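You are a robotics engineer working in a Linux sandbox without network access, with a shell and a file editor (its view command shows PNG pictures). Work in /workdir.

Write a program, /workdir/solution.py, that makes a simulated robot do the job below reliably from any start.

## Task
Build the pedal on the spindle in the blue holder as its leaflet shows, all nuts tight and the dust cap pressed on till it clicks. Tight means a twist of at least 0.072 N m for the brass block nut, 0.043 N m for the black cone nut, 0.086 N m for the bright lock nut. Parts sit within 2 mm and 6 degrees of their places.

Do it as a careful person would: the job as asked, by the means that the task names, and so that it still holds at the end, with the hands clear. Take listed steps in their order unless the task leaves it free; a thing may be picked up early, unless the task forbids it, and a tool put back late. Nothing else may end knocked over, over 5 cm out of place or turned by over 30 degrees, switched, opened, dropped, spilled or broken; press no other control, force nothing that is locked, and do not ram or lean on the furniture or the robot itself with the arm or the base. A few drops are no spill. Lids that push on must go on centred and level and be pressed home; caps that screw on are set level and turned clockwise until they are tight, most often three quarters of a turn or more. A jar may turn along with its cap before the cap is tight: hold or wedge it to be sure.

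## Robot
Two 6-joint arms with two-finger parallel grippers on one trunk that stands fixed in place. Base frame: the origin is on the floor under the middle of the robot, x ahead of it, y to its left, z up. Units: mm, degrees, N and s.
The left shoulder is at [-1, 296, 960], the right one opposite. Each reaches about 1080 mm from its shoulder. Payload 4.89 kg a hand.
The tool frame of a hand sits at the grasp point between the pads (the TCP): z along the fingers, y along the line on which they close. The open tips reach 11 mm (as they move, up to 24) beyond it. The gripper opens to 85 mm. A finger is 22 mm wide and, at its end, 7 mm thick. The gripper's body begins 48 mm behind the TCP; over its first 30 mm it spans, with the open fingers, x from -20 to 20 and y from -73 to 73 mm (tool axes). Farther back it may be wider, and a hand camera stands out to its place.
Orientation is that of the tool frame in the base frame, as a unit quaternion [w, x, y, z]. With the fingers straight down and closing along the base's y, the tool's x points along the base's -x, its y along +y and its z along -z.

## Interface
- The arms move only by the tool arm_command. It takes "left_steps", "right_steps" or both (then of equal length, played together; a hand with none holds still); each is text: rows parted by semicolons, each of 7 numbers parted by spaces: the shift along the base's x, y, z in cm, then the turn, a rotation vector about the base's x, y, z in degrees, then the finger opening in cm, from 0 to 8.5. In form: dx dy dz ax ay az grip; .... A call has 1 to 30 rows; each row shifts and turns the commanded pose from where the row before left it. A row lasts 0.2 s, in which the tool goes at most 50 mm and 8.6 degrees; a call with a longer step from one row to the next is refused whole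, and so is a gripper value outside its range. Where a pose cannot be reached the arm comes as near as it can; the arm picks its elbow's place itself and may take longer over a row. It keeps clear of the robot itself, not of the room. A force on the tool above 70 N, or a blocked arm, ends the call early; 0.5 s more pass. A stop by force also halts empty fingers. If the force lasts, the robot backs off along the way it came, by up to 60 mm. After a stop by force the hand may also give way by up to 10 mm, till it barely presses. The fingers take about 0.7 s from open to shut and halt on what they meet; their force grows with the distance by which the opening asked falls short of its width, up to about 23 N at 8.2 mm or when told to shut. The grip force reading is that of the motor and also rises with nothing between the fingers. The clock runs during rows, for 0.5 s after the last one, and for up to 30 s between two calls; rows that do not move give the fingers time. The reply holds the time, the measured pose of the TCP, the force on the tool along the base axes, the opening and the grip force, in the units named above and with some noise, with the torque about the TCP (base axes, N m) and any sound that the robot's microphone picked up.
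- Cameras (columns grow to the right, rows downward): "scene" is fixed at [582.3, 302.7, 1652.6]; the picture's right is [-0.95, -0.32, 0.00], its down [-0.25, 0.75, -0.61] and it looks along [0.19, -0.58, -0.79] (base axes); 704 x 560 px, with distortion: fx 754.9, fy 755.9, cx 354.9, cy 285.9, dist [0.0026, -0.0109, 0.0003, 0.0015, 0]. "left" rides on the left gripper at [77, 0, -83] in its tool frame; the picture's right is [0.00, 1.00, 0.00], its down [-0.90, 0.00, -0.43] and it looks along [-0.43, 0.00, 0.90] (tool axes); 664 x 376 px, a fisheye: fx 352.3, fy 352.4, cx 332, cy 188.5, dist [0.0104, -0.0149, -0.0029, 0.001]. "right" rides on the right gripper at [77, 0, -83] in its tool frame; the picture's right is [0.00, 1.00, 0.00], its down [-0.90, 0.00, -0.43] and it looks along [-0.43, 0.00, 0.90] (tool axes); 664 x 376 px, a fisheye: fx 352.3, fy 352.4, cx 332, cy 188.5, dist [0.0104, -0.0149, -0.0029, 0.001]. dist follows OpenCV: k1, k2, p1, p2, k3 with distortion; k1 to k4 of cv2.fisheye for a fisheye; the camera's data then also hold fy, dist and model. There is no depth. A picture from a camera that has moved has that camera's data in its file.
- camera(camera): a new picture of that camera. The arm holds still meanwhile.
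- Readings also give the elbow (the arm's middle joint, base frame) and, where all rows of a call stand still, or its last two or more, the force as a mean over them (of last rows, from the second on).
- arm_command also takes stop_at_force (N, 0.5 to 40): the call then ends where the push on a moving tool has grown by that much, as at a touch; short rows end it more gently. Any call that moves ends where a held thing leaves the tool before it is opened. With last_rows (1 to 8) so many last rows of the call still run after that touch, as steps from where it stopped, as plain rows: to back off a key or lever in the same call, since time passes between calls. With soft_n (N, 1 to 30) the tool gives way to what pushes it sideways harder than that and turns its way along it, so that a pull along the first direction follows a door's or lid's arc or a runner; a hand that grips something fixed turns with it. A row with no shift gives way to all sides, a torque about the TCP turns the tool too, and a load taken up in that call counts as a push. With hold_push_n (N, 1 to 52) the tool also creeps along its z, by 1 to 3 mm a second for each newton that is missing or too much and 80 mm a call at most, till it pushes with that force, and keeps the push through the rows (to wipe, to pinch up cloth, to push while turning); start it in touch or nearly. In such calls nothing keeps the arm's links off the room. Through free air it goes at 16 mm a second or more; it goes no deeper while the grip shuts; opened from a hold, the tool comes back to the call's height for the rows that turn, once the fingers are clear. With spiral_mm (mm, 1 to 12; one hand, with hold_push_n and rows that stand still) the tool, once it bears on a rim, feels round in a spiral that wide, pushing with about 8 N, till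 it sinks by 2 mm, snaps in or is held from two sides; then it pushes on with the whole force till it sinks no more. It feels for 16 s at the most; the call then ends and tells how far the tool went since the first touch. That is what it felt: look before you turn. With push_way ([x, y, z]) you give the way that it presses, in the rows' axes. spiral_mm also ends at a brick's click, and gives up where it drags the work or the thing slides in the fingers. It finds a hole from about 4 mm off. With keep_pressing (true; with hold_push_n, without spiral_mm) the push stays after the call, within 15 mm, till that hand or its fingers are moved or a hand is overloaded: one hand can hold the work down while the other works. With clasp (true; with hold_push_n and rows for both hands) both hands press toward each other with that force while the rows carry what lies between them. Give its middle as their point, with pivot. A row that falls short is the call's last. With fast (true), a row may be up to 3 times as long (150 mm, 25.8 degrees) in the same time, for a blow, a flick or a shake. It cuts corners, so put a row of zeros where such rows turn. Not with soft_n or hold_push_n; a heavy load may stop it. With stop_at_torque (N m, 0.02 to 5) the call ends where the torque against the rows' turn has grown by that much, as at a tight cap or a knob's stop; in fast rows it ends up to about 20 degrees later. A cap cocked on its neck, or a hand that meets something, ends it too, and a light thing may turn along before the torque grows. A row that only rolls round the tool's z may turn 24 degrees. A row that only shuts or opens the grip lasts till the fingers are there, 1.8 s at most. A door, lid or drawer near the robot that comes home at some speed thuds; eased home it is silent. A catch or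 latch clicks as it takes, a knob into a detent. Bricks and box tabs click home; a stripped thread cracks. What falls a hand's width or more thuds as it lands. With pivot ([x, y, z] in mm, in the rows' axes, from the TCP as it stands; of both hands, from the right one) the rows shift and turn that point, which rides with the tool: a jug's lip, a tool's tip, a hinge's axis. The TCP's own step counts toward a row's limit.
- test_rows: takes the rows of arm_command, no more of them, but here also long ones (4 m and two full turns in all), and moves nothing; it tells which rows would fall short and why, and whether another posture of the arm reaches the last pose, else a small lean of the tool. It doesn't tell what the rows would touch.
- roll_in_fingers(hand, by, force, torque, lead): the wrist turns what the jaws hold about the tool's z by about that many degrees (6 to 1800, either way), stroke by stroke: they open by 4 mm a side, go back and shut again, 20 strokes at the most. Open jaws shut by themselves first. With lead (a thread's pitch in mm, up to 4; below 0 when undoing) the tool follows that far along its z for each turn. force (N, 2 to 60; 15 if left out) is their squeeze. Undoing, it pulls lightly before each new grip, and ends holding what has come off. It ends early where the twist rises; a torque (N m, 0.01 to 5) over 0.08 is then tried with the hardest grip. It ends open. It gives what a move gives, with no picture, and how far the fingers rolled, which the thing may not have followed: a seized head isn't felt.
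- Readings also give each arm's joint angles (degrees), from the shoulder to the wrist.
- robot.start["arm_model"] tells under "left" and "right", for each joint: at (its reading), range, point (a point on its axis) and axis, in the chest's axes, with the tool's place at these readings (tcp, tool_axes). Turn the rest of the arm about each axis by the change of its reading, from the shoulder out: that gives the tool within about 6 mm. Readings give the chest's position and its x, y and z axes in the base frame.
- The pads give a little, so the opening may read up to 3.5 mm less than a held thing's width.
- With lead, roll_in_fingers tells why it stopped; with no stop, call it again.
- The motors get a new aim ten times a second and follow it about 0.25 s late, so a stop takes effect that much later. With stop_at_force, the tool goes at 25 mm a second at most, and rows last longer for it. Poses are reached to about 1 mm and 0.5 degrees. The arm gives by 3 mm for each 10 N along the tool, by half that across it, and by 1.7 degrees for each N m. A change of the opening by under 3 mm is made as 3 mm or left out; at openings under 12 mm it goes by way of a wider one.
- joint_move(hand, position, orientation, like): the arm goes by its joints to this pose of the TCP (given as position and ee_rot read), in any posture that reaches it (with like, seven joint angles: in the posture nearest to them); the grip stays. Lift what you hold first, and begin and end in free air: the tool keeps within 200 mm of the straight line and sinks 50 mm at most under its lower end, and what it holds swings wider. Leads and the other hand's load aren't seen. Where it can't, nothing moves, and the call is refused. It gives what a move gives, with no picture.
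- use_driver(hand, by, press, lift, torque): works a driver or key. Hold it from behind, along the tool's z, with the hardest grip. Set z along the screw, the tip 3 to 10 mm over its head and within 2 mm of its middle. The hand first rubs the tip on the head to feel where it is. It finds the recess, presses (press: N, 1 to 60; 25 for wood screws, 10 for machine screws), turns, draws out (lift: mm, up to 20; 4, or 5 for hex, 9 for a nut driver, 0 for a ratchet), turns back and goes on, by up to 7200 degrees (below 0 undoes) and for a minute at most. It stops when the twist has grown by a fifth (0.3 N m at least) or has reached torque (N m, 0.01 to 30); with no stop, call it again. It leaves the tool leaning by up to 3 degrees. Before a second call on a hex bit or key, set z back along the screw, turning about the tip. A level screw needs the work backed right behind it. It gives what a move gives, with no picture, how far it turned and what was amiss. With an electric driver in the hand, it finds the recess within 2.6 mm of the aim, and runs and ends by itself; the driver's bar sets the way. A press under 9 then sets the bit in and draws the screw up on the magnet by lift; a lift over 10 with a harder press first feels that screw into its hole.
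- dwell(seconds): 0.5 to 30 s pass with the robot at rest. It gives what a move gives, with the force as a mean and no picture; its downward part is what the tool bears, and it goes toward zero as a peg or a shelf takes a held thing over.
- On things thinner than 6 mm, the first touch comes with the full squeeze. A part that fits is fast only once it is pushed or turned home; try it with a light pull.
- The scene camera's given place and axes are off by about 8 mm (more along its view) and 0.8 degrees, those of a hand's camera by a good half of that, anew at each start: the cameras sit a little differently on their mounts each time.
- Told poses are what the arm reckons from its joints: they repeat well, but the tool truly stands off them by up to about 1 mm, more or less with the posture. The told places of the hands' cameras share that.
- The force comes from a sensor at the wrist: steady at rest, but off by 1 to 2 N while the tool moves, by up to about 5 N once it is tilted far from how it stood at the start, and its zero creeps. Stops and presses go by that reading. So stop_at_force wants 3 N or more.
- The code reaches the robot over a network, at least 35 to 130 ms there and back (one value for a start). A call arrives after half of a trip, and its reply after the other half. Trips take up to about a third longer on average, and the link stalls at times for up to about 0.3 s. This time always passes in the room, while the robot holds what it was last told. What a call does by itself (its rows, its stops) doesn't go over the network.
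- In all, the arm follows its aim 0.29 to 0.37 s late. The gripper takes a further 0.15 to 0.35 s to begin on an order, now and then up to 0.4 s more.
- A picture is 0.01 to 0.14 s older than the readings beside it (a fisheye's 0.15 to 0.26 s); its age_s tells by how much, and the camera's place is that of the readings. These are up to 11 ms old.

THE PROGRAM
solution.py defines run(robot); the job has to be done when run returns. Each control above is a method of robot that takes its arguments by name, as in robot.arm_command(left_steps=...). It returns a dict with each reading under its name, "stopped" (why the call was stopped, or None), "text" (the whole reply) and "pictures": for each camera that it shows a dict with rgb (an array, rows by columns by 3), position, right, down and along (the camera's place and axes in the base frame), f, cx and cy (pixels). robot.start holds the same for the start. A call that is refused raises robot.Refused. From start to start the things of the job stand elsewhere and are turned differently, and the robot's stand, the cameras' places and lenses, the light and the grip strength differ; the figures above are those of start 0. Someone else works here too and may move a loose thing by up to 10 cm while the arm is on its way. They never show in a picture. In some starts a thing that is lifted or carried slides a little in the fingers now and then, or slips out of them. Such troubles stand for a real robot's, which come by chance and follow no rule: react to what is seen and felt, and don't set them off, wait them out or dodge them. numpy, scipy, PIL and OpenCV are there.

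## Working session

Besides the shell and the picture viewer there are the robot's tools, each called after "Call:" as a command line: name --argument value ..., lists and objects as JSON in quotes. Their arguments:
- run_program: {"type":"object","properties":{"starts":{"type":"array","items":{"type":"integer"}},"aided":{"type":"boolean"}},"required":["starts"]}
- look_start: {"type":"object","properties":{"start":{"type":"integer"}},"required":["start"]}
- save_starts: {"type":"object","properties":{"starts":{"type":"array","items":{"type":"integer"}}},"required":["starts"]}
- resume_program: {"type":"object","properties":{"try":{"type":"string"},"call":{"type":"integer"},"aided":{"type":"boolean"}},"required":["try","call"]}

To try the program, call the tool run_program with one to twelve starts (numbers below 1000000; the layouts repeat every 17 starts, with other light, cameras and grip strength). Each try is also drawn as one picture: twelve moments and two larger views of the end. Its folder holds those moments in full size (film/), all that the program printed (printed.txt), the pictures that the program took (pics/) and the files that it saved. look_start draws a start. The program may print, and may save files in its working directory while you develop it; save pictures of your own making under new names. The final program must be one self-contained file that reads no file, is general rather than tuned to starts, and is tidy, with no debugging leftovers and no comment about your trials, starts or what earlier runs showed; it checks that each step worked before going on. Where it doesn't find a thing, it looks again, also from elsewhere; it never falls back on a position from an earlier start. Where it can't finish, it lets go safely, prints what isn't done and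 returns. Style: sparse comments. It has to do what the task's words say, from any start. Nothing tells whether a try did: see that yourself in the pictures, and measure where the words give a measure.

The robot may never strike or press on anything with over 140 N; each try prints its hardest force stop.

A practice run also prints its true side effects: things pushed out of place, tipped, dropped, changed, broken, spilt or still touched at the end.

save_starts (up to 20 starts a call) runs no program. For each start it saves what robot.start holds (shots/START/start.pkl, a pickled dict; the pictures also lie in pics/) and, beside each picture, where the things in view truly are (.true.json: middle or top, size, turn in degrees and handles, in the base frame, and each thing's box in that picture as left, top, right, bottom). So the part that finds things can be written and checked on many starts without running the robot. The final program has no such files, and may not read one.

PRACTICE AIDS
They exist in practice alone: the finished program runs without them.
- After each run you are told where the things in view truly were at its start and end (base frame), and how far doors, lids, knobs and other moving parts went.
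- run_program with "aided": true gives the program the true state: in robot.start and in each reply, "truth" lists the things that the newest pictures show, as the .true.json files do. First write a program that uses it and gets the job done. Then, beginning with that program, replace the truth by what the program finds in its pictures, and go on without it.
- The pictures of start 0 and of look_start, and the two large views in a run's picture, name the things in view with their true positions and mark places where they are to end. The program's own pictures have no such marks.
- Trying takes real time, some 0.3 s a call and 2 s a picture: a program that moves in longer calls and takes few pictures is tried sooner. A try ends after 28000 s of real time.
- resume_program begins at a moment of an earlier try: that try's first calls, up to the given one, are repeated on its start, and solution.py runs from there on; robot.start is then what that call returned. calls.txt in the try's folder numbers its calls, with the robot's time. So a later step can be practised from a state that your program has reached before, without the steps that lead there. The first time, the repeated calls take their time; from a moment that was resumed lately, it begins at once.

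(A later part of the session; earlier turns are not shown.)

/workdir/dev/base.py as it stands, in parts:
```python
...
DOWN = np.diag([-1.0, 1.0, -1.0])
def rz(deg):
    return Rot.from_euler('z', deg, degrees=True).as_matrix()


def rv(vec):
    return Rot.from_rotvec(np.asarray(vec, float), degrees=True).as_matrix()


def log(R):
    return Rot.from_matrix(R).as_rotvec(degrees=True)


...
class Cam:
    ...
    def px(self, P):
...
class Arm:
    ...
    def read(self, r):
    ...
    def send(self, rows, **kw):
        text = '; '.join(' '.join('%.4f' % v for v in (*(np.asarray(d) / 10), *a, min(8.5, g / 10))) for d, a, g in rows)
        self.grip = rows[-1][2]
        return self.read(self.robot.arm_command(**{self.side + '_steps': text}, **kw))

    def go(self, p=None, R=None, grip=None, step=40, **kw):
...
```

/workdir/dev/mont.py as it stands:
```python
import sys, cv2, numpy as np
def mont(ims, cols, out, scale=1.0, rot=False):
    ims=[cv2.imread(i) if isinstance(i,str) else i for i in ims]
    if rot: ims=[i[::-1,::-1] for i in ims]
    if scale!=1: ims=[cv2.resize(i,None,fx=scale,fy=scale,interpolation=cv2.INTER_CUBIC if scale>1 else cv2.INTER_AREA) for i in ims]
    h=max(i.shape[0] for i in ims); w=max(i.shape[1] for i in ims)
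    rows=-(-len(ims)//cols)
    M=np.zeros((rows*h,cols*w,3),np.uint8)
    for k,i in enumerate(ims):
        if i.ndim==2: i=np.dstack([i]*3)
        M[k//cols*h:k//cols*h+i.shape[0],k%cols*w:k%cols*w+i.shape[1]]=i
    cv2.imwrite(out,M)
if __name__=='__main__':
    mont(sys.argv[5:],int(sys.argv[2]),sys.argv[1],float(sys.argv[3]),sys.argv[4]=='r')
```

Call:
run_program --starts '[0]'

```text
start 0: the program ran to its end; ended at 64 s after 54 calls; force stops 0; side effects: none; picture: runs/004_start0/film.png
truly, at the start (base frame, mm): dust seal middle [774.0, -515.0, 759.0], turned -77.0 degrees; ball cage middle [760.0, -451.0, 759.0], turned -77.0 degrees; ball cage middle [867.0, -360.0, 759.0], turned -77.0 degrees; pedal cup middle [836.0, -500.0, 762.0], turned -77.0 degrees; pedal cup middle [821.0, -437.0, 758.0], turned -77.0 degrees; pedal cage frame middle [932.0, -219.0, 790.0], turned -145.0 degrees; chrome barrel middle [769.0, -149.0, 792.0], turned -94.0 degrees; tread block middle [992.0, -8.0, 781.0], turned -93.0 degrees; tread block middle [989.0, -118.0, 762.0], turned -5.0 degrees; outer end plate middle [846.0, -57.0, 759.0], turned -94.0 degrees; spindle washer middle [896.0, -486.0, 758.0], turned -77.0 degrees; brass block nut middle [724.0, -18.0, 761.0], turned -94.0 degrees; brass block nut middle [719.0, -78.0, 761.0], turned -94.0 degrees; black cone nut middle [881.0, -423.0, 761.0], turned -77.0 degrees; bright lock nut middle [957.0, -462.0, 760.0], turned -77.0 degrees; black dust cap middle [717.0, -261.0, 752.0], turned -77.0 degrees
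truly, at the end (base frame, mm): dust seal middle [774.0, -515.0, 759.0], turned -77.0 degrees; ball cage middle [760.0, -451.0, 759.0], turned -77.0 degrees; ball cage middle [867.0, -360.0, 759.0], turned -77.0 degrees; pedal cup middle [836.0, -500.0, 762.0], turned -77.0 degrees; pedal cup middle [821.0, -437.0, 758.0], turned -77.0 degrees; pedal cage frame middle [932.0, -219.0, 790.0], turned -145.0 degrees; chrome barrel middle [769.0, -149.0, 792.0], turned -94.0 degrees; tread block middle [992.0, -8.0, 781.0], turned -93.0 degrees; tread block middle [989.0, -118.0, 762.0], turned -5.0 degrees; outer end plate middle [846.0, -57.0, 759.0], turned -94.0 degrees; spindle washer middle [896.0, -486.0, 758.0], turned -77.0 degrees; brass block nut middle [724.0, -18.0, 761.0], turned -94.0 degrees; brass block nut middle [719.0, -78.0, 761.0], turned -94.0 degrees; black cone nut middle [881.0, -423.0, 761.0], turned -77.0 degrees; bright lock nut middle [957.0, -462.0, 760.0], turned -77.0 degrees; black dust cap middle [717.0, -261.0, 752.0], turned -77.0 degrees
. 0. 0.] [0.1, -0.2, 0.4] 85.2 0.1
[0, -10, 0] 20.4 [599.5, -199.9, 999.4] [0.11 0.   0.11] [-0.1, 0.2, 0.3] 85.2 0.1
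[0, 0, 10] 21.6 [599.7, -199.8, 1010.0] [0. 0. 0.] [0.0, 0.0, 0.2] 85.2 0.0
[0, 0, -10] 22.5 [599.6, -199.5, 999.3] [0. 0. 0.] [0.2, 0.0, 0.9] 85.2 0.1
[ 600.9   29.6 1030.3]
yaw 28.3 [599.8, -200.7, 1000.6] [0. 0. 0.] [0.2, -0.1, 0.4] 85.2 0.0
yaw 32.9 [600.5, -199.1, 999.3] [ 0.13  0.13 90.  ] [0.0, -0.5, 0.1] 85.2 0.1
yaw 36.1 [599.4, -199.7, 1000.1] [ 0.13  0.13 90.  ] [0.0, -0.4, -0.1] 30.4 0.1
yaw 39.1 [599.6, -200.7, 1000.1] [-0.13 -0.51 90.  ] [0.3, 0.1, -0.1] 0.0 17.2
yaw 42.5 [600.0, -199.5, 1000.0] [ 0.    0.12 45.03] [-0.2, -0.1, 0.0] 0.0 16.4
yaw 48.1 [600.1, -199.4, 1000.3] [ -0.13   0.13 -89.68] [0.1, -0.1, -0.1] 29.9 0.0
grip 55.8 [900.9, -289.6, 999.7] [  0.12 -34.8   -0.47] [-0.4, 0.2, -0.4] 85.2 0.1
grip 57.7 [900.9, -289.6, 999.8] [  0.23 -34.8    0.  ] [-0.4, -0.1, -0.1] 60.4 0.0
grip 59.2 [900.9, -289.6, 999.8] [  0.23 -34.8    0.  ] [-0.7, 0.2, -0.1] 40.5 0.2
grip 60.6 [900.9, -289.6, 999.8] [  0.23 -34.8    0.  ] [-0.5, 0.0, -0.2] 20.4 0.0
grip 62.1 [900.9, -289.6, 999.8] [  0.23 -34.8    0.  ] [-0.6, 0.0, -0.1] 10.4 0.1
grip 63.6 [900.9, -289.6, 999.8] [  0.23 -34.8    0.  ] [-0.5, 0.1, -0.3] 0.0 17.6
clock: 63.6
left_position: [449.4, 300.2, 1150.9]
left_ee_rot: [0.0, -0.001, 1.0, 0.001]
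left_wrist_force: [-0.2, -0.4, 0.4]
left_mean force: [0.18, -0.36, 0.1]
left_moment: [0.06, -0.03, -0.02]
left_gripper_width: 85.2
left_grasp_force: 0.1
left_joint angles: [-2.0, -14.5, 0.0, 101.3, 86.8, 90.1, -1.9]
left_elbow: [-45.9, 409.0, 1371.0]
right_position: [900.9, -289.6, 999.8]
right_ee_rot: [0.299, 0.0, 0.954, 0.002]
right_wrist_force: [-0.5, 0.1, -0.3]
right_mean force: [-0.46, 0.04, -0.09]
right_moment: [-0.04, -0.07, -0.06]
right_gripper_width: 0.0
right_grasp_force: 17.6
right_joint angles: [-0.4, 37.7, 0.0, 75.6, 148.1, 89.5, -0.2]
right_elbow: [320.2, -414.8, 1295.9]
right joints allow a turn about the tool's z of: [170.0, -170.0]
chest position: [-0.1, -0.2, 960.0]
chest axes: [[1.0, 0.0, 0.0], [0.0, 1.0, 0.0], [0.0, 0.0, 1.0]]
{'stopped': None, 'text': 'right hand would fall short: row 1 (row 1: joint 3 at its end (1 is at the shoulder); short by 122.0 mm and 0.0 degrees; no clear posture reaches the last pose from here)', 'right hand would fall short': 'row 1 (row 1: joint 3 at its end (1 is at the shoulder); short by 122.0 mm and 0.0 degrees; no clear posture reaches the last pose from here)', 'pictures': {}}
```

Call:
save_starts --starts '[17,18,34,21]'

```text
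shots/17: start.pkl, pics/000_scene.true.json, pics/000_right.true.json, pics/000_left.true.json
shots/18: start.pkl, pics/000_scene.true.json, pics/000_right.true.json, pics/000_left.true.json
shots/34: start.pkl, pics/000_scene.true.json, pics/000_right.true.json, pics/000_left.true.json
shots/21: start.pkl, pics/000_scene.true.json, pics/000_right.true.json, pics/000_left.true.json
```

```bash
cd /workdir; R=$(ls -d runs/* | tail -1); ls $R; python3 dev/mont.py pics/m.png 3 1 r $(ls $R/pics/*left.png | tail -n 6) $(ls $R/pics/*right.png | tail -n 6); python3 -c "
import json,pickle
for i in (0,17,34,1,18,4,21):
    T={}
    for c in ['scene','left','right']:
        for t in json.load(open(f'shots/{i}/pics/000_{c}.true.json'))['things']:
            T[(t['name'],tuple(t['centre']))]=t
    s=pickle.load(open(f'shots/{i}/start.pkl','rb'))
    print(i,s['pictures']['right']['f'],s['pictures']['right']['cx'],s['pictures']['right']['rgb'].shape,[([int(v) for v in t['centre']],t['tilt']) for k,t in sorted(T.items()) if t['name'] in ('pedal cage frame','tread block','black dust cap','dust seal')])
"
```

```text
calls.txt
film
film.png
pics
poses.pkl
printed.txt
solution.py
0 352.3 332.0 (376, 664, 3) [([717, -261, 752], 0), ([774, -515, 759], 0), ([932, -219, 790], 0), ([989, -118, 762], 74), ([992, -8, 781], 0)]
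17 352.3 332.0 (376, 664, 3) [([717, -261, 752], 0), ([774, -515, 759], 0), ([932, -220, 790], 0), ([989, -119, 762], 74), ([992, -8, 781], 0)]
34 352.3 332.0 (376, 664, 3) [([717, -261, 752], 0), ([774, -515, 759], 0), ([932, -220, 790], 0), ([989, -119, 762], 74), ([992, -8, 781], 0)]
1 352.3 332.0 (376, 664, 3) [([678, -140, 761], 0), ([460, -609, 759], 0), ([744, -386, 790], 5), ([729, -364, 754], 87), ([835, -397, 781], 0)]
18 352.3 332.0 (376, 664, 3) [([678, -140, 761], 0), ([460, -609, 759], 0), ([744, -386, 790], 5), ([729, -364, 754], 87), ([835, -397, 781], 0)]
4 352.3 332.0 (376, 664, 3) [([844, -332, 752], 0), ([691, -578, 759], 0), ([747, -191, 753], 91), ([593, -115, 781], 0), ([872, -63, 790], 0)]
21 352.3 332.0 (376, 664, 3) [([844, -332, 752], 0), ([691, -578, 759], 0), ([747, -191, 753], 91), ([593, -115, 781], 0), ([872, -63, 790], 0)]
```

View /workdir/pics/m.png

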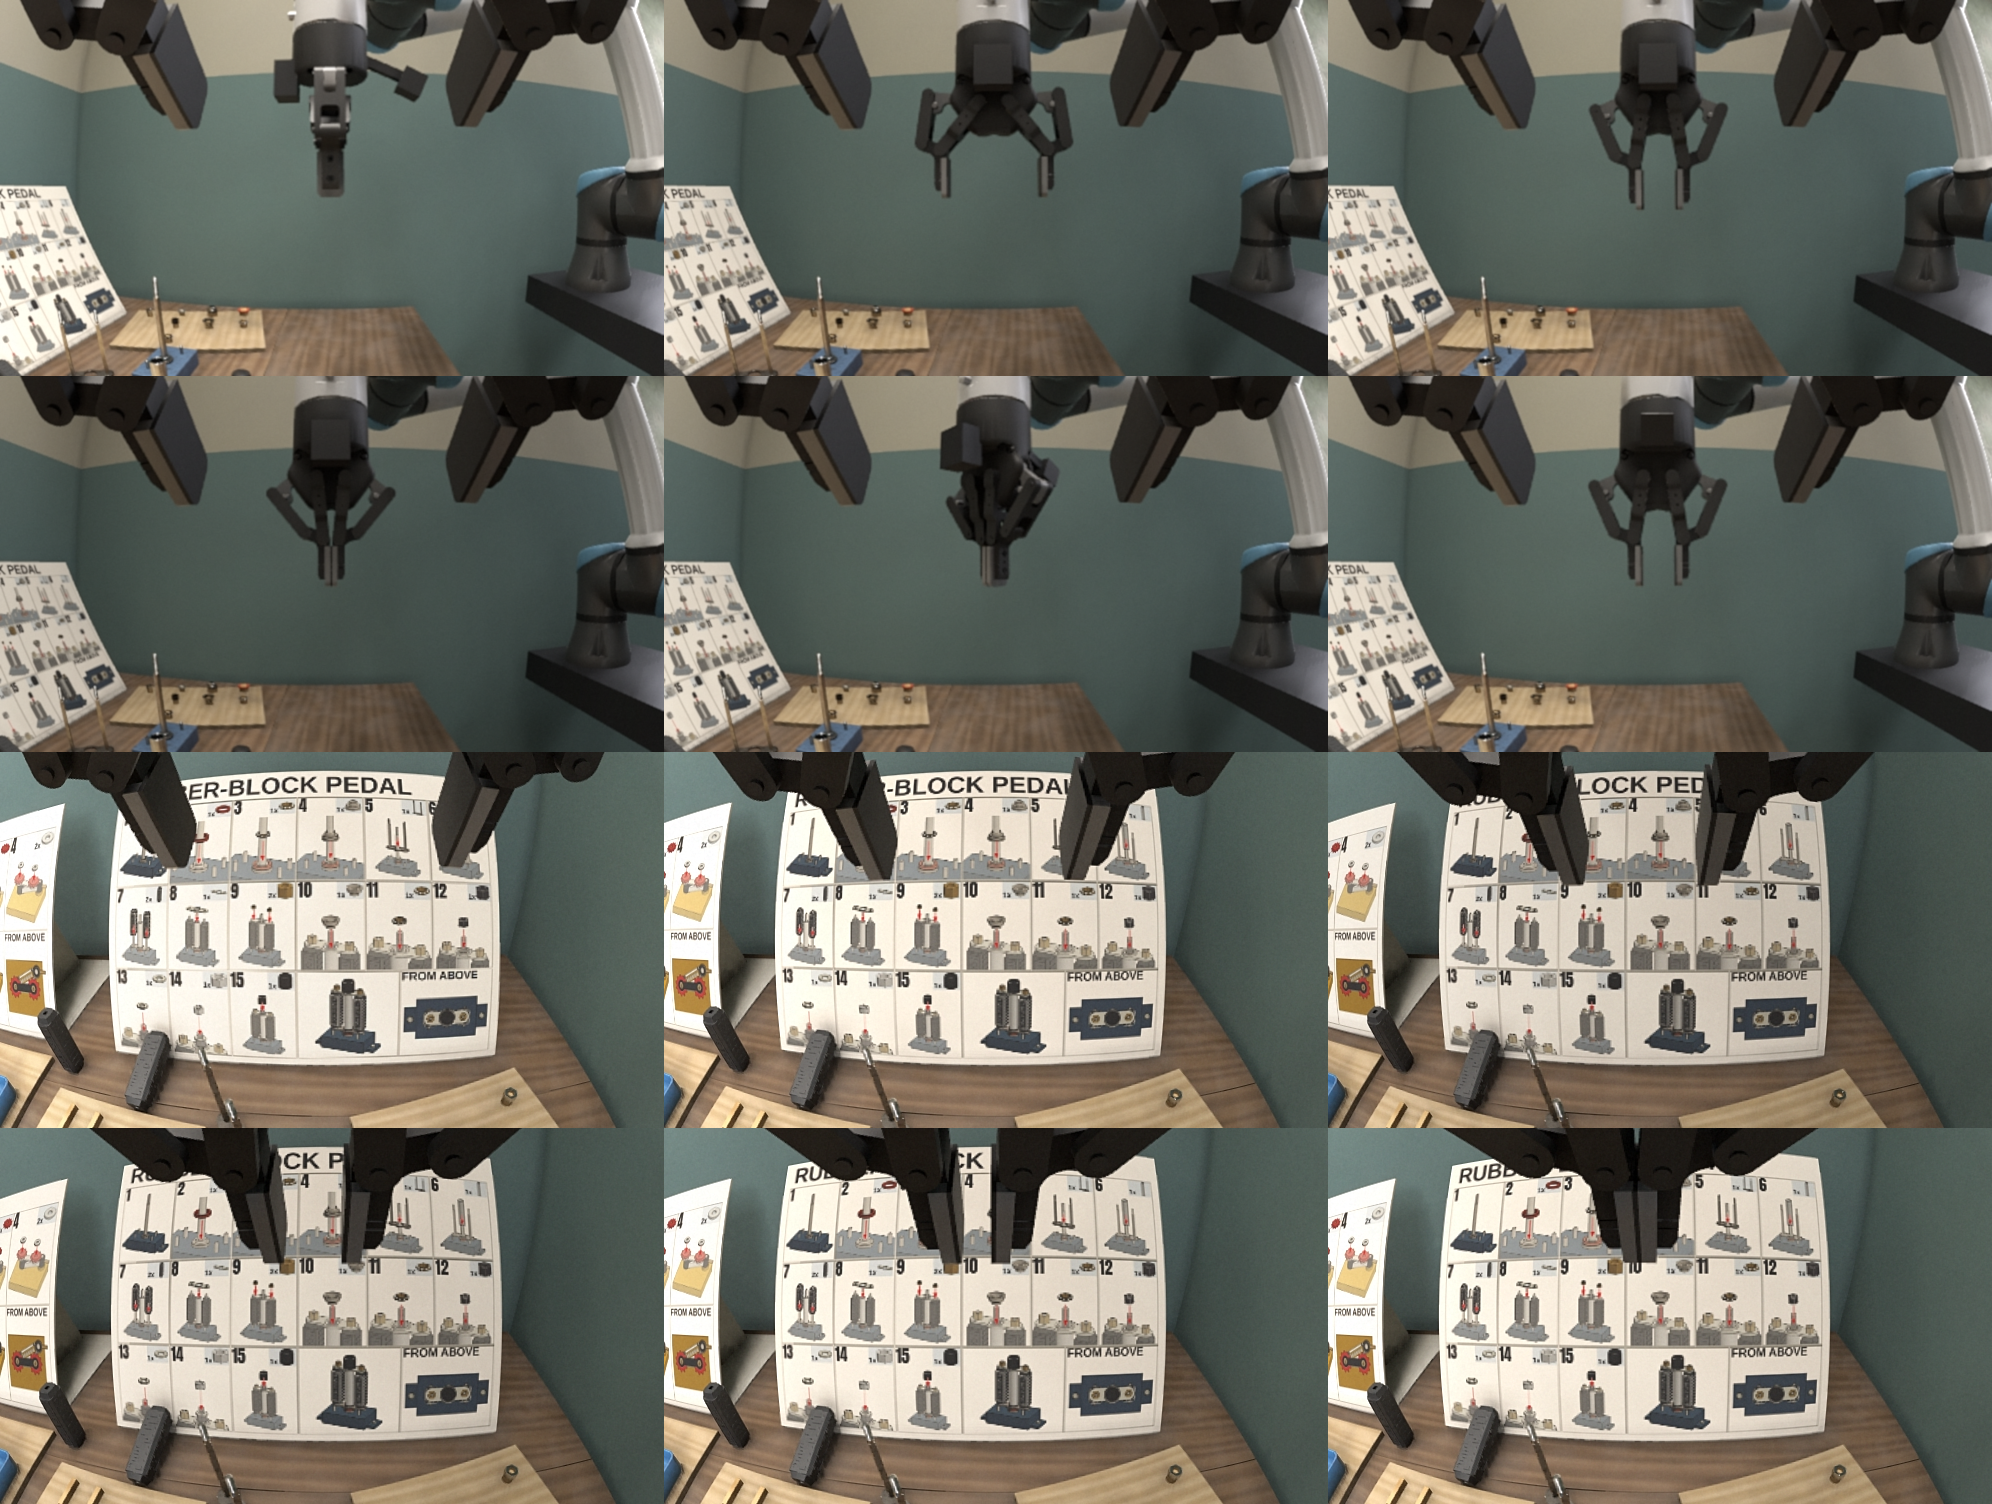

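```bash
cd /workdir; head -22 runs/004_start0/printed.txt; cd dev; python3 -c "
from base import *
import json,pickle,glob
from mont import mont
R='../runs/004_start0/'
P=pickle.load(open(R+'poses.pkl','rb'))
F=sorted(glob.glob(R+'pics/*left.png'))[1:]
out=[]
for k,ax in ((0,0),(1,1),(3,1)):
    c=Cam(json.load(open(F[k][:-3]+'json'))); im=cv2.imread(F[k])
    p,Rm,w=P[k]
    s=3
    u,v=np.meshgrid(np.arange(-90,110,1/s),np.arange(-190,40,1/s))
    Q=np.zeros(u.shape+(3,)); Q[...,ax]=u; Q[...,2]=v
    m=c.px(Q@Rm.T+p).astype(np.float32)
    o=cv2.remap(im,m[...,0],m[...,1],cv2.INTER_CUBIC)
    o=(255*(o/255.)**0.55).astype(np.uint8)
    for t in range(-80,110,20):
        cv2.line(o,((t+90)*s,0),((t+90)*s,8),(0,0,255)); cv2.putText(o,str(t),((t+90)*s-10,20),0,.4,(0,0,255))
        for q in range(-180,40,20): cv2.circle(o,((t+90)*s,(q+190)*s),1,(0,255,255))
    for q in range(-180,40,20): cv2.putText(o,str(q),(0,(q+190)*s+4),0,.4,(0,0,255))
    out.append(o)
mont(out,3,'../pics/m.png')
"
```

```text
go 3.2 [599.4, -200.6, 1000.3] [0. 0. 0.] [0.1, -0.2, 0.2] 85.2 0.1
still 5.0 [599.1, -199.7, 999.4] [0. 0. 0.] [0.2, -0.5, 0.0] 85.2 0.1
still 6.3 [599.9, -199.5, 999.5] [0. 0. 0.] [-0.1, -0.4, -0.1] 85.2 0.0
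[0.3, 0, 0] 7.3 [600.0, -199.5, 999.5] [0. 0. 0.] [-0.2, -0.3, 0.2] 85.2 0.1
[0.3, 0, 0] 8.3 [599.9, -199.5, 999.5] [0. 0. 0.] [-0.2, -0.2, -0.3] 85.2 0.0
[-0.3, 0, 0] 9.2 [599.9, -199.5, 999.5] [0. 0. 0.] [0.0, -0.4, 0.2] 85.2 0.1
[-0.3, 0, 0] 10.2 [599.9, -199.5, 999.5] [0. 0. 0.] [0.1, -0.2, 0.1] 85.2 0.1
[0, 0.3, 0] 11.1 [599.9, -199.5, 999.5] [0. 0. 0.] [0.0, -0.4, -0.1] 85.2 0.1
[0, 0.3, 0] 12.0 [599.9, -199.5, 999.5] [0. 0. 0.] [0.1, -0.3, 0.1] 85.2 0.0
[0, -0.3, 0] 12.9 [599.9, -199.5, 999.5] [0. 0. 0.] [-0.3, -0.4, -0.2] 85.2 0.0
[0, -0.3, 0] 13.9 [599.9, -199.5, 999.5] [0. 0. 0.] [0.1, -0.3, 0.0] 85.2 0.1
[0, 0, -0.5] 14.8 [599.9, -199.5, 999.5] [0. 0. 0.] [-0.2, -0.1, 0.1] 85.2 0.1
[0, 0, -0.5] 15.8 [599.9, -199.4, 998.5] [0. 0. 0.] [0.2, -0.4, 0.2] 85.2 0.0
[0, 0, 1] 16.7 [599.7, -199.7, 999.7] [0. 0. 0.] [0.4, -0.4, -0.2] 85.2 0.0
[10, 0, 0] 17.6 [609.0, -199.7, 999.5] [0.   0.11 0.  ] [0.0, -0.4, 0.3] 85.2 0.0
[-10, 0, 0] 18.6 [599.8, -199.6, 999.5] [0. 0. 0.] [0.4, -0.4, 0.0] 85.2 0.1
[0, 10, 0] 19.5 [599.8, -189.6, 999.5] [0. 0. 0.] [0.1, -0.2, 0.4] 85.2 0.1
[0, -10, 0] 20.4 [599.5, -199.9, 999.4] [0.11 0.   0.11] [-0.1, 0.2, 0.3] 85.2 0.1
[0, 0, 10] 21.6 [599.7, -199.8, 1010.0] [0. 0. 0.] [0.0, 0.0, 0.2] 85.2 0.0
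[0, 0, -10] 22.5 [599.6, -199.5, 999.3] [0. 0. 0.] [0.2, 0.0, 0.9] 85.2 0.1
[ 600.9   29.6 1030.3]
yaw 28.3 [599.8, -200.7, 1000.6] [0. 0. 0.] [0.2, -0.1, 0.4] 85.2 0.0
```

View /workdir/pics/m.png

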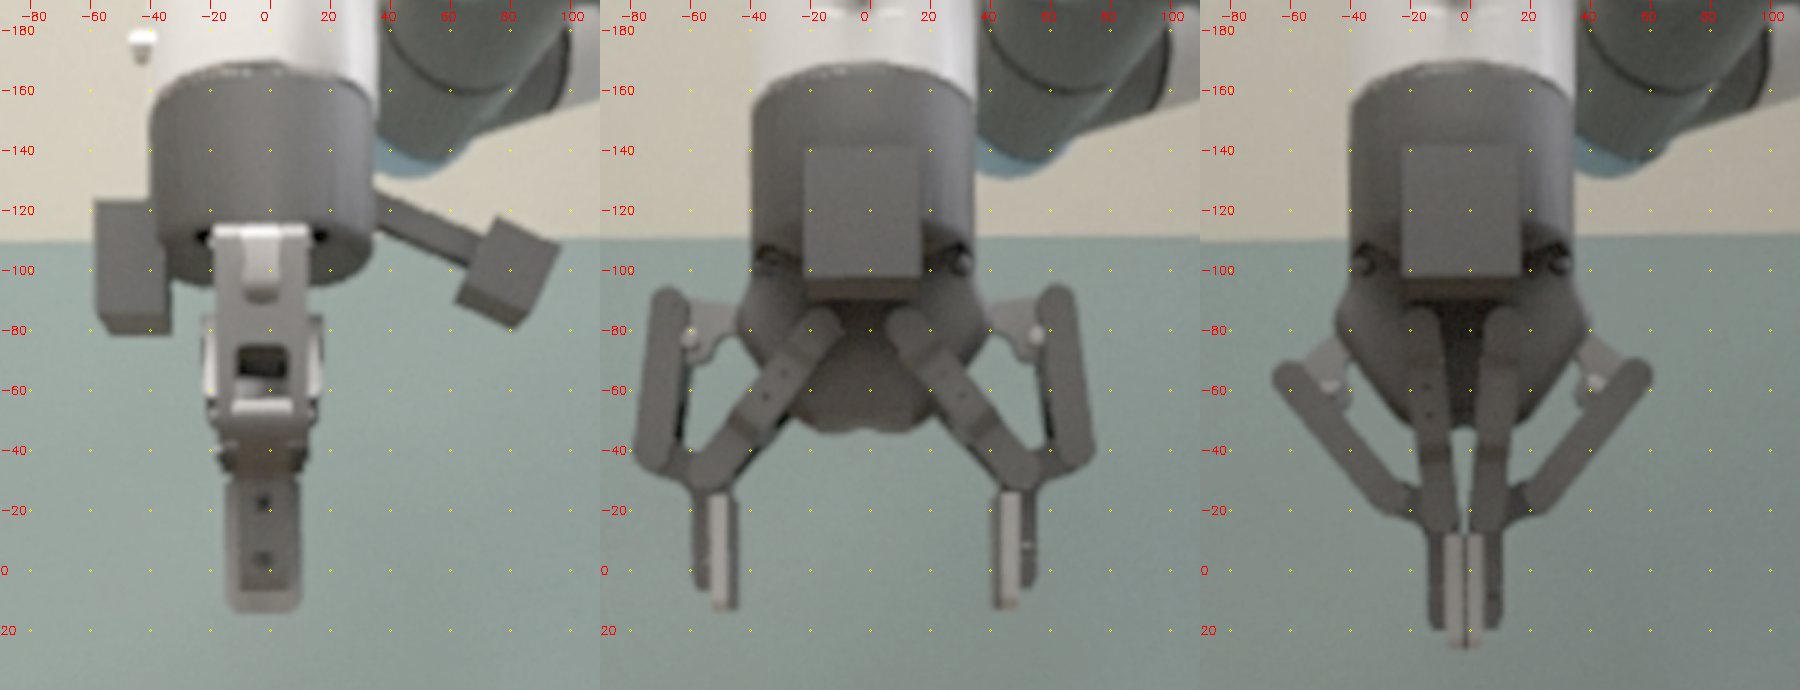

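```bash
cd /workdir/dev; cat > ex4.py <<'EOF'
import pickle
def run(robot):
    a = Arm(robot, 'right')
    z = np.zeros(3)
    a.go([780, -280, 1000], DOWN)
    cmd = np.array([780., -280, 1000])
    L = []
    def step(tag, ds, **kw):
        nonlocal cmd
        r = a.send([(d, z, 85) for d in ds], **kw)
        cmd = cmd + np.sum(ds, 0)
        L.append((tag, cmd.copy(), a.p.copy(), a.joints.copy(), r['clock']))
    for ax in range(3):
        for s in (1, -1):
            for i in range(10):
                step('lin%d' % ax, [np.eye(3)[ax] * 0.25 * s])
    for ax in range(2):
        for s in (1, -1):
            for i in range(8):
                step('zig%d' % ax, [np.eye(3)[ax] * 0.25 * s + [0, 0, -3 * s]])
    for i in range(6):
        step('up', [[0, 0, 5]])
        step('down', [[0, 0, -5]])
    for i in range(6):
        step('ring', [[2, 0, 0], [0, 2, 0], [-2, 0, 0], [0, -2, 0]])
    for i in range(6):
        step('still', [z, z, z, z, z])
    for i in range(6):
        step('slow', [[0, 0, -5]], stop_at_force=4)
    for i in range(4):
        robot.dwell(seconds=3)
        step('dwell', [z])
    pickle.dump(L, open('servo.pkl', 'wb'))
EOF
cat base.py ex4.py > ../solution.py
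```

```text
(no output)
```

Call:
run_program --starts '[0]'

```text
start 0: the program ran to its end; ended at 145 s after 131 calls; force stops 0; side effects: none; picture: runs/006_start0/film.png
truly, at the start (base frame, mm): dust seal middle [774.0, -515.0, 759.0], turned -77.0 degrees; ball cage middle [760.0, -451.0, 759.0], turned -77.0 degrees; ball cage middle [867.0, -360.0, 759.0], turned -77.0 degrees; pedal cup middle [836.0, -500.0, 762.0], turned -77.0 degrees; pedal cup middle [821.0, -437.0, 758.0], turned -77.0 degrees; pedal cage frame middle [932.0, -219.0, 790.0], turned -145.0 degrees; chrome barrel middle [769.0, -149.0, 792.0], turned -94.0 degrees; tread block middle [992.0, -8.0, 781.0], turned -93.0 degrees; tread block middle [989.0, -118.0, 762.0], turned -5.0 degrees; outer end plate middle [846.0, -57.0, 759.0], turned -94.0 degrees; spindle washer middle [896.0, -486.0, 758.0], turned -77.0 degrees; brass block nut middle [724.0, -18.0, 761.0], turned -94.0 degrees; brass block nut middle [719.0, -78.0, 761.0], turned -94.0 degrees; black cone nut middle [881.0, -423.0, 761.0], turned -77.0 degrees; bright lock nut middle [957.0, -462.0, 760.0], turned -77.0 degrees; black dust cap middle [717.0, -261.0, 752.0], turned -77.0 degrees
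truly, at the end (base frame, mm): dust seal middle [774.0, -515.0, 759.0], turned -77.0 degrees; ball cage middle [760.0, -451.0, 759.0], turned -77.0 degrees; ball cage middle [867.0, -360.0, 759.0], turned -77.0 degrees; pedal cup middle [836.0, -500.0, 762.0], turned -77.0 degrees; pedal cup middle [821.0, -437.0, 758.0], turned -77.0 degrees; pedal cage frame middle [932.0, -219.0, 790.0], turned -145.0 degrees; chrome barrel middle [769.0, -149.0, 792.0], turned -94.0 degrees; tread block middle [992.0, -8.0, 781.0], turned -93.0 degrees; tread block middle [989.0, -118.0, 762.0], turned -5.0 degrees; outer end plate middle [846.0, -57.0, 759.0], turned -94.0 degrees; spindle washer middle [896.0, -486.0, 758.0], turned -77.0 degrees; brass block nut middle [724.0, -18.0, 761.0], turned -94.0 degrees; brass block nut middle [719.0, -78.0, 761.0], turned -94.0 degrees; black cone nut middle [881.0, -423.0, 761.0], turned -77.0 degrees; bright lock nut middle [957.0, -462.0, 760.0], turned -77.0 degrees; black dust cap middle [717.0, -261.0, 752.0], turned -77.0 degrees
```

```bash
cd /workdir; R=$(ls -d runs/* | tail -1); python3 -c "
import pickle,numpy as np,itertools
L=pickle.load(open('$R/servo.pkl','rb'))
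for t,g in itertools.groupby(L,key=lambda l:l[0] if l[0] not in('up','down') else 'ud'):
    g=list(g); print(t)
    for ax in range(3):
        print('  cmd' if 0 else '  e','xyz'[ax],' '.join('%4.1f'%(l[2][ax]-l[1][ax]) for l in g))
"
```

```text
lin0
  e x -0.4 -0.6 -0.9 -0.4 -0.6 -0.6 -0.9 -1.1 -0.4 -0.6 -0.4 -0.1 -0.8 -0.6 -0.4 -0.1  0.1 -0.5 -0.2  0.0
  e y  0.7  0.7  0.7  1.0  1.0 -0.1 -0.1 -0.1  0.3  0.3  0.3  0.3 -0.1 -0.1 -0.1 -0.1 -0.1  0.6  0.5  0.5
  e z -0.1  0.0  0.0 -0.1  0.0  0.3  0.3  0.3 -0.1  0.1  0.1  0.1  0.3  0.2  0.2  0.2  0.2  0.2  0.1  0.1
lin1
  e x  0.0  0.0  0.0 -0.5 -0.5 -0.5 -0.5 -0.5 -0.5  0.5  0.4 -0.4 -0.4 -0.4 -0.4 -0.4 -0.2 -0.2 -0.2 -0.2
  e y  0.2  0.0 -0.2  0.4  0.2  0.0 -0.2 -0.5 -0.8  0.3  0.6 -0.4 -0.1  0.2  0.4  0.7 -0.1  0.1  0.4  0.6
  e z  0.1  0.1  0.1  0.0  0.0  0.0  0.0  0.0  0.0  0.0  0.2  0.3  0.2  0.2  0.2  0.2  0.0  0.0  0.0  0.0
lin2
  e x -0.2 -0.2 -0.2  0.2  0.2  0.2  0.2  0.2  0.2  0.2  0.2  0.2  0.0  0.0  0.0  0.0  0.0  0.1  0.1  0.1
  e y  0.6  0.6  0.6  0.7  0.7  0.7  0.7  0.7  0.7  0.7  0.7  0.7  0.8  0.8  0.8  0.8  0.8  0.9  0.9  0.8
  e z -0.2 -0.5 -0.8  0.2 -0.1 -0.4 -0.6 -0.9  0.4  0.0  0.4  0.5 -0.5 -0.2  0.0  0.3  0.5 -0.2  0.0  0.3
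zig0
  e x -0.4 -0.2 -0.5 -1.0 -0.1 -0.5 -0.8 -0.9 -0.5 -0.5 -0.0  0.2 -0.5 -0.6 -0.1  0.2
  e y  0.9  0.0  0.2  0.1  0.4  0.5  0.5  0.6  0.7  0.5  0.6  0.6  0.1  0.3  0.3  0.3
  e z -0.1  0.2 -0.1 -0.2  0.0  0.0 -0.2  0.0  0.0  0.1  0.0  0.2  0.4  0.6  0.8  0.2
zig1
  e x  0.3 -0.1 -0.3 -0.2 -0.1  0.0 -0.1 -0.3 -0.1 -0.1 -0.1 -0.2  0.2  0.1 -0.1  0.3
  e y -0.1  0.8  0.4  0.2  0.1  0.1 -0.4  0.4 -0.2  0.0  0.4  0.6 -0.1  0.3  0.6  0.8
  e z -0.1  0.1  0.1 -0.1  0.1  0.0  0.1  0.1  0.2  0.2  0.3  0.4  0.4  0.6  0.4  0.6
ud
  e x  0.1  0.2  0.3  0.1  0.1  0.2  0.0  0.0  0.1  0.1  0.1 -0.1
  e y  1.0  0.7  0.8  0.6  0.8  0.9  1.0  1.1  0.8  0.7  0.9  1.0
  e z -0.6  0.7  0.4 -0.1  0.4  0.1  0.6  0.2  0.4 -0.4  0.3  0.0
ring
  e x -0.1  0.3  0.2 -0.3 -0.7  0.0
  e y  0.8  0.6  0.4  0.3  0.2  0.6
  e z  0.7  0.1  0.9  0.3 -0.1  0.7
still
  e x  0.0  0.0  0.0  0.0  0.0  0.0
  e y  0.6  0.6  0.6  0.6  0.6  0.6
  e z  0.6  0.7  0.6  0.7  0.7  0.6
slow
  e x  0.1  0.2  0.0  0.2  0.3  0.2
  e y  0.7  0.7  0.7  0.8  0.8  0.7
  e z  0.2  0.1  0.0  0.2  0.6  0.1
dwell
  e x  0.3  0.3  0.3  0.3
  e y  0.6  0.6  0.6  0.6
  e z  0.2  0.2  0.2  0.2
```

```bash
cd /workdir/dev
cat > ex5.py <<'EOF'
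import pickle
def find_blue(cams):
    x, y = np.meshgrid(np.arange(400, 1100, 2.), np.arange(-650, 50, 2.), indexing='ij')
    P = np.stack([x, y, np.full_like(x, 760)], -1)
    num = np.zeros(x.shape); den = np.zeros(x.shape)
    for c in cams:
        f = c.rgb.astype(np.float32) + 8
        m = ((f[..., 2] > 1.25 * f[..., 0]) & (f[..., 2] > 1.1 * f[..., 1])).astype(np.float32)
        uv = c.px(P).astype(np.float32)
        ok = np.zeros_like(m); ok[:245] = 1
        num += cv2.remap(m * ok, uv[..., 0], uv[..., 1], cv2.INTER_LINEAR)
        den += cv2.remap(ok, uv[..., 0], uv[..., 1], cv2.INTER_LINEAR)
    n, lab, st, cen = cv2.connectedComponentsWithStats((num > 0.5 * den + 0.1).astype(np.uint8))
    k = min(range(1, n), key=lambda k: abs(np.log(st[k, 4] * 4 / 4700)))
    return P[lab == k].mean(0)


def run(robot):
    a = Arm(robot, 'right')
    l = Arm(robot, 'left')
    l.go([430, 330, 1150], DOWN)
    L = []
    def shot(p, yaw, pitch, g=85):
        r = a.go(p, rz(yaw) @ rv([0, -pitch, 0]) @ DOWN, g)
        if r['stopped'] or np.linalg.norm(a.p - p) > 5:
            print('short', p, a.p, r['stopped'])
        r = robot.camera(camera='right')
        a.read(r)
        L.append(dict(pic=r['pictures']['right'], p=a.p, R=a.R, w=a.width, q=a.joints))
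        return Cam(r['pictures']['right'])
    cams = [shot([480, -250, 1120], 0, 15), shot([620, -330, 1120], 0, 5), shot([620, -170, 1120], -40, 5)]
    h = find_blue(cams)
    def rel(dx, dy, z=960):
        return np.array([max(h[0] + dx, 430), h[1] + dy, z])
    for dx, dy, yaw, pitch in ((-290, 220, 0, -10), (-290, 60, 0, -10), (-290, -90, 0, -10), (-150, -90, 0, -10), (-150, 60, 0, -10), (-150, 220, 0, -10),
                               (-30, 200, 0, 5), (-20, 60, 0, 0), (-20, -90, 0, 0), (100, -90, 0, 15), (100, 60, 0, 15), (90, 200, 0, 25),
                               (20, 130, 90, 0), (-140, 130, 90, 0), (-140, 30, -90, 0), (40, 30, -90, 0), (20, -120, -90, 10), (-140, -120, -90, 10)):
        shot(rel(dx, dy), yaw, pitch)
    shot(rel(-20, 0, 930), 0, 0, 20)
    shot(rel(0, 0, 910), 0, 0, 85)
    shot(rel(0, 0, 910), 90, 0, 85)
    shot(rel(0, 0, 910), -90, 0, 85)
    pickle.dump(dict(views=L, model=robot.start['arm_model'], h=h), open('survey.pkl', 'wb'))
    print(h.round())
EOF
cat base.py ex5.py > ../solution.py
```

```text
(no output)
```

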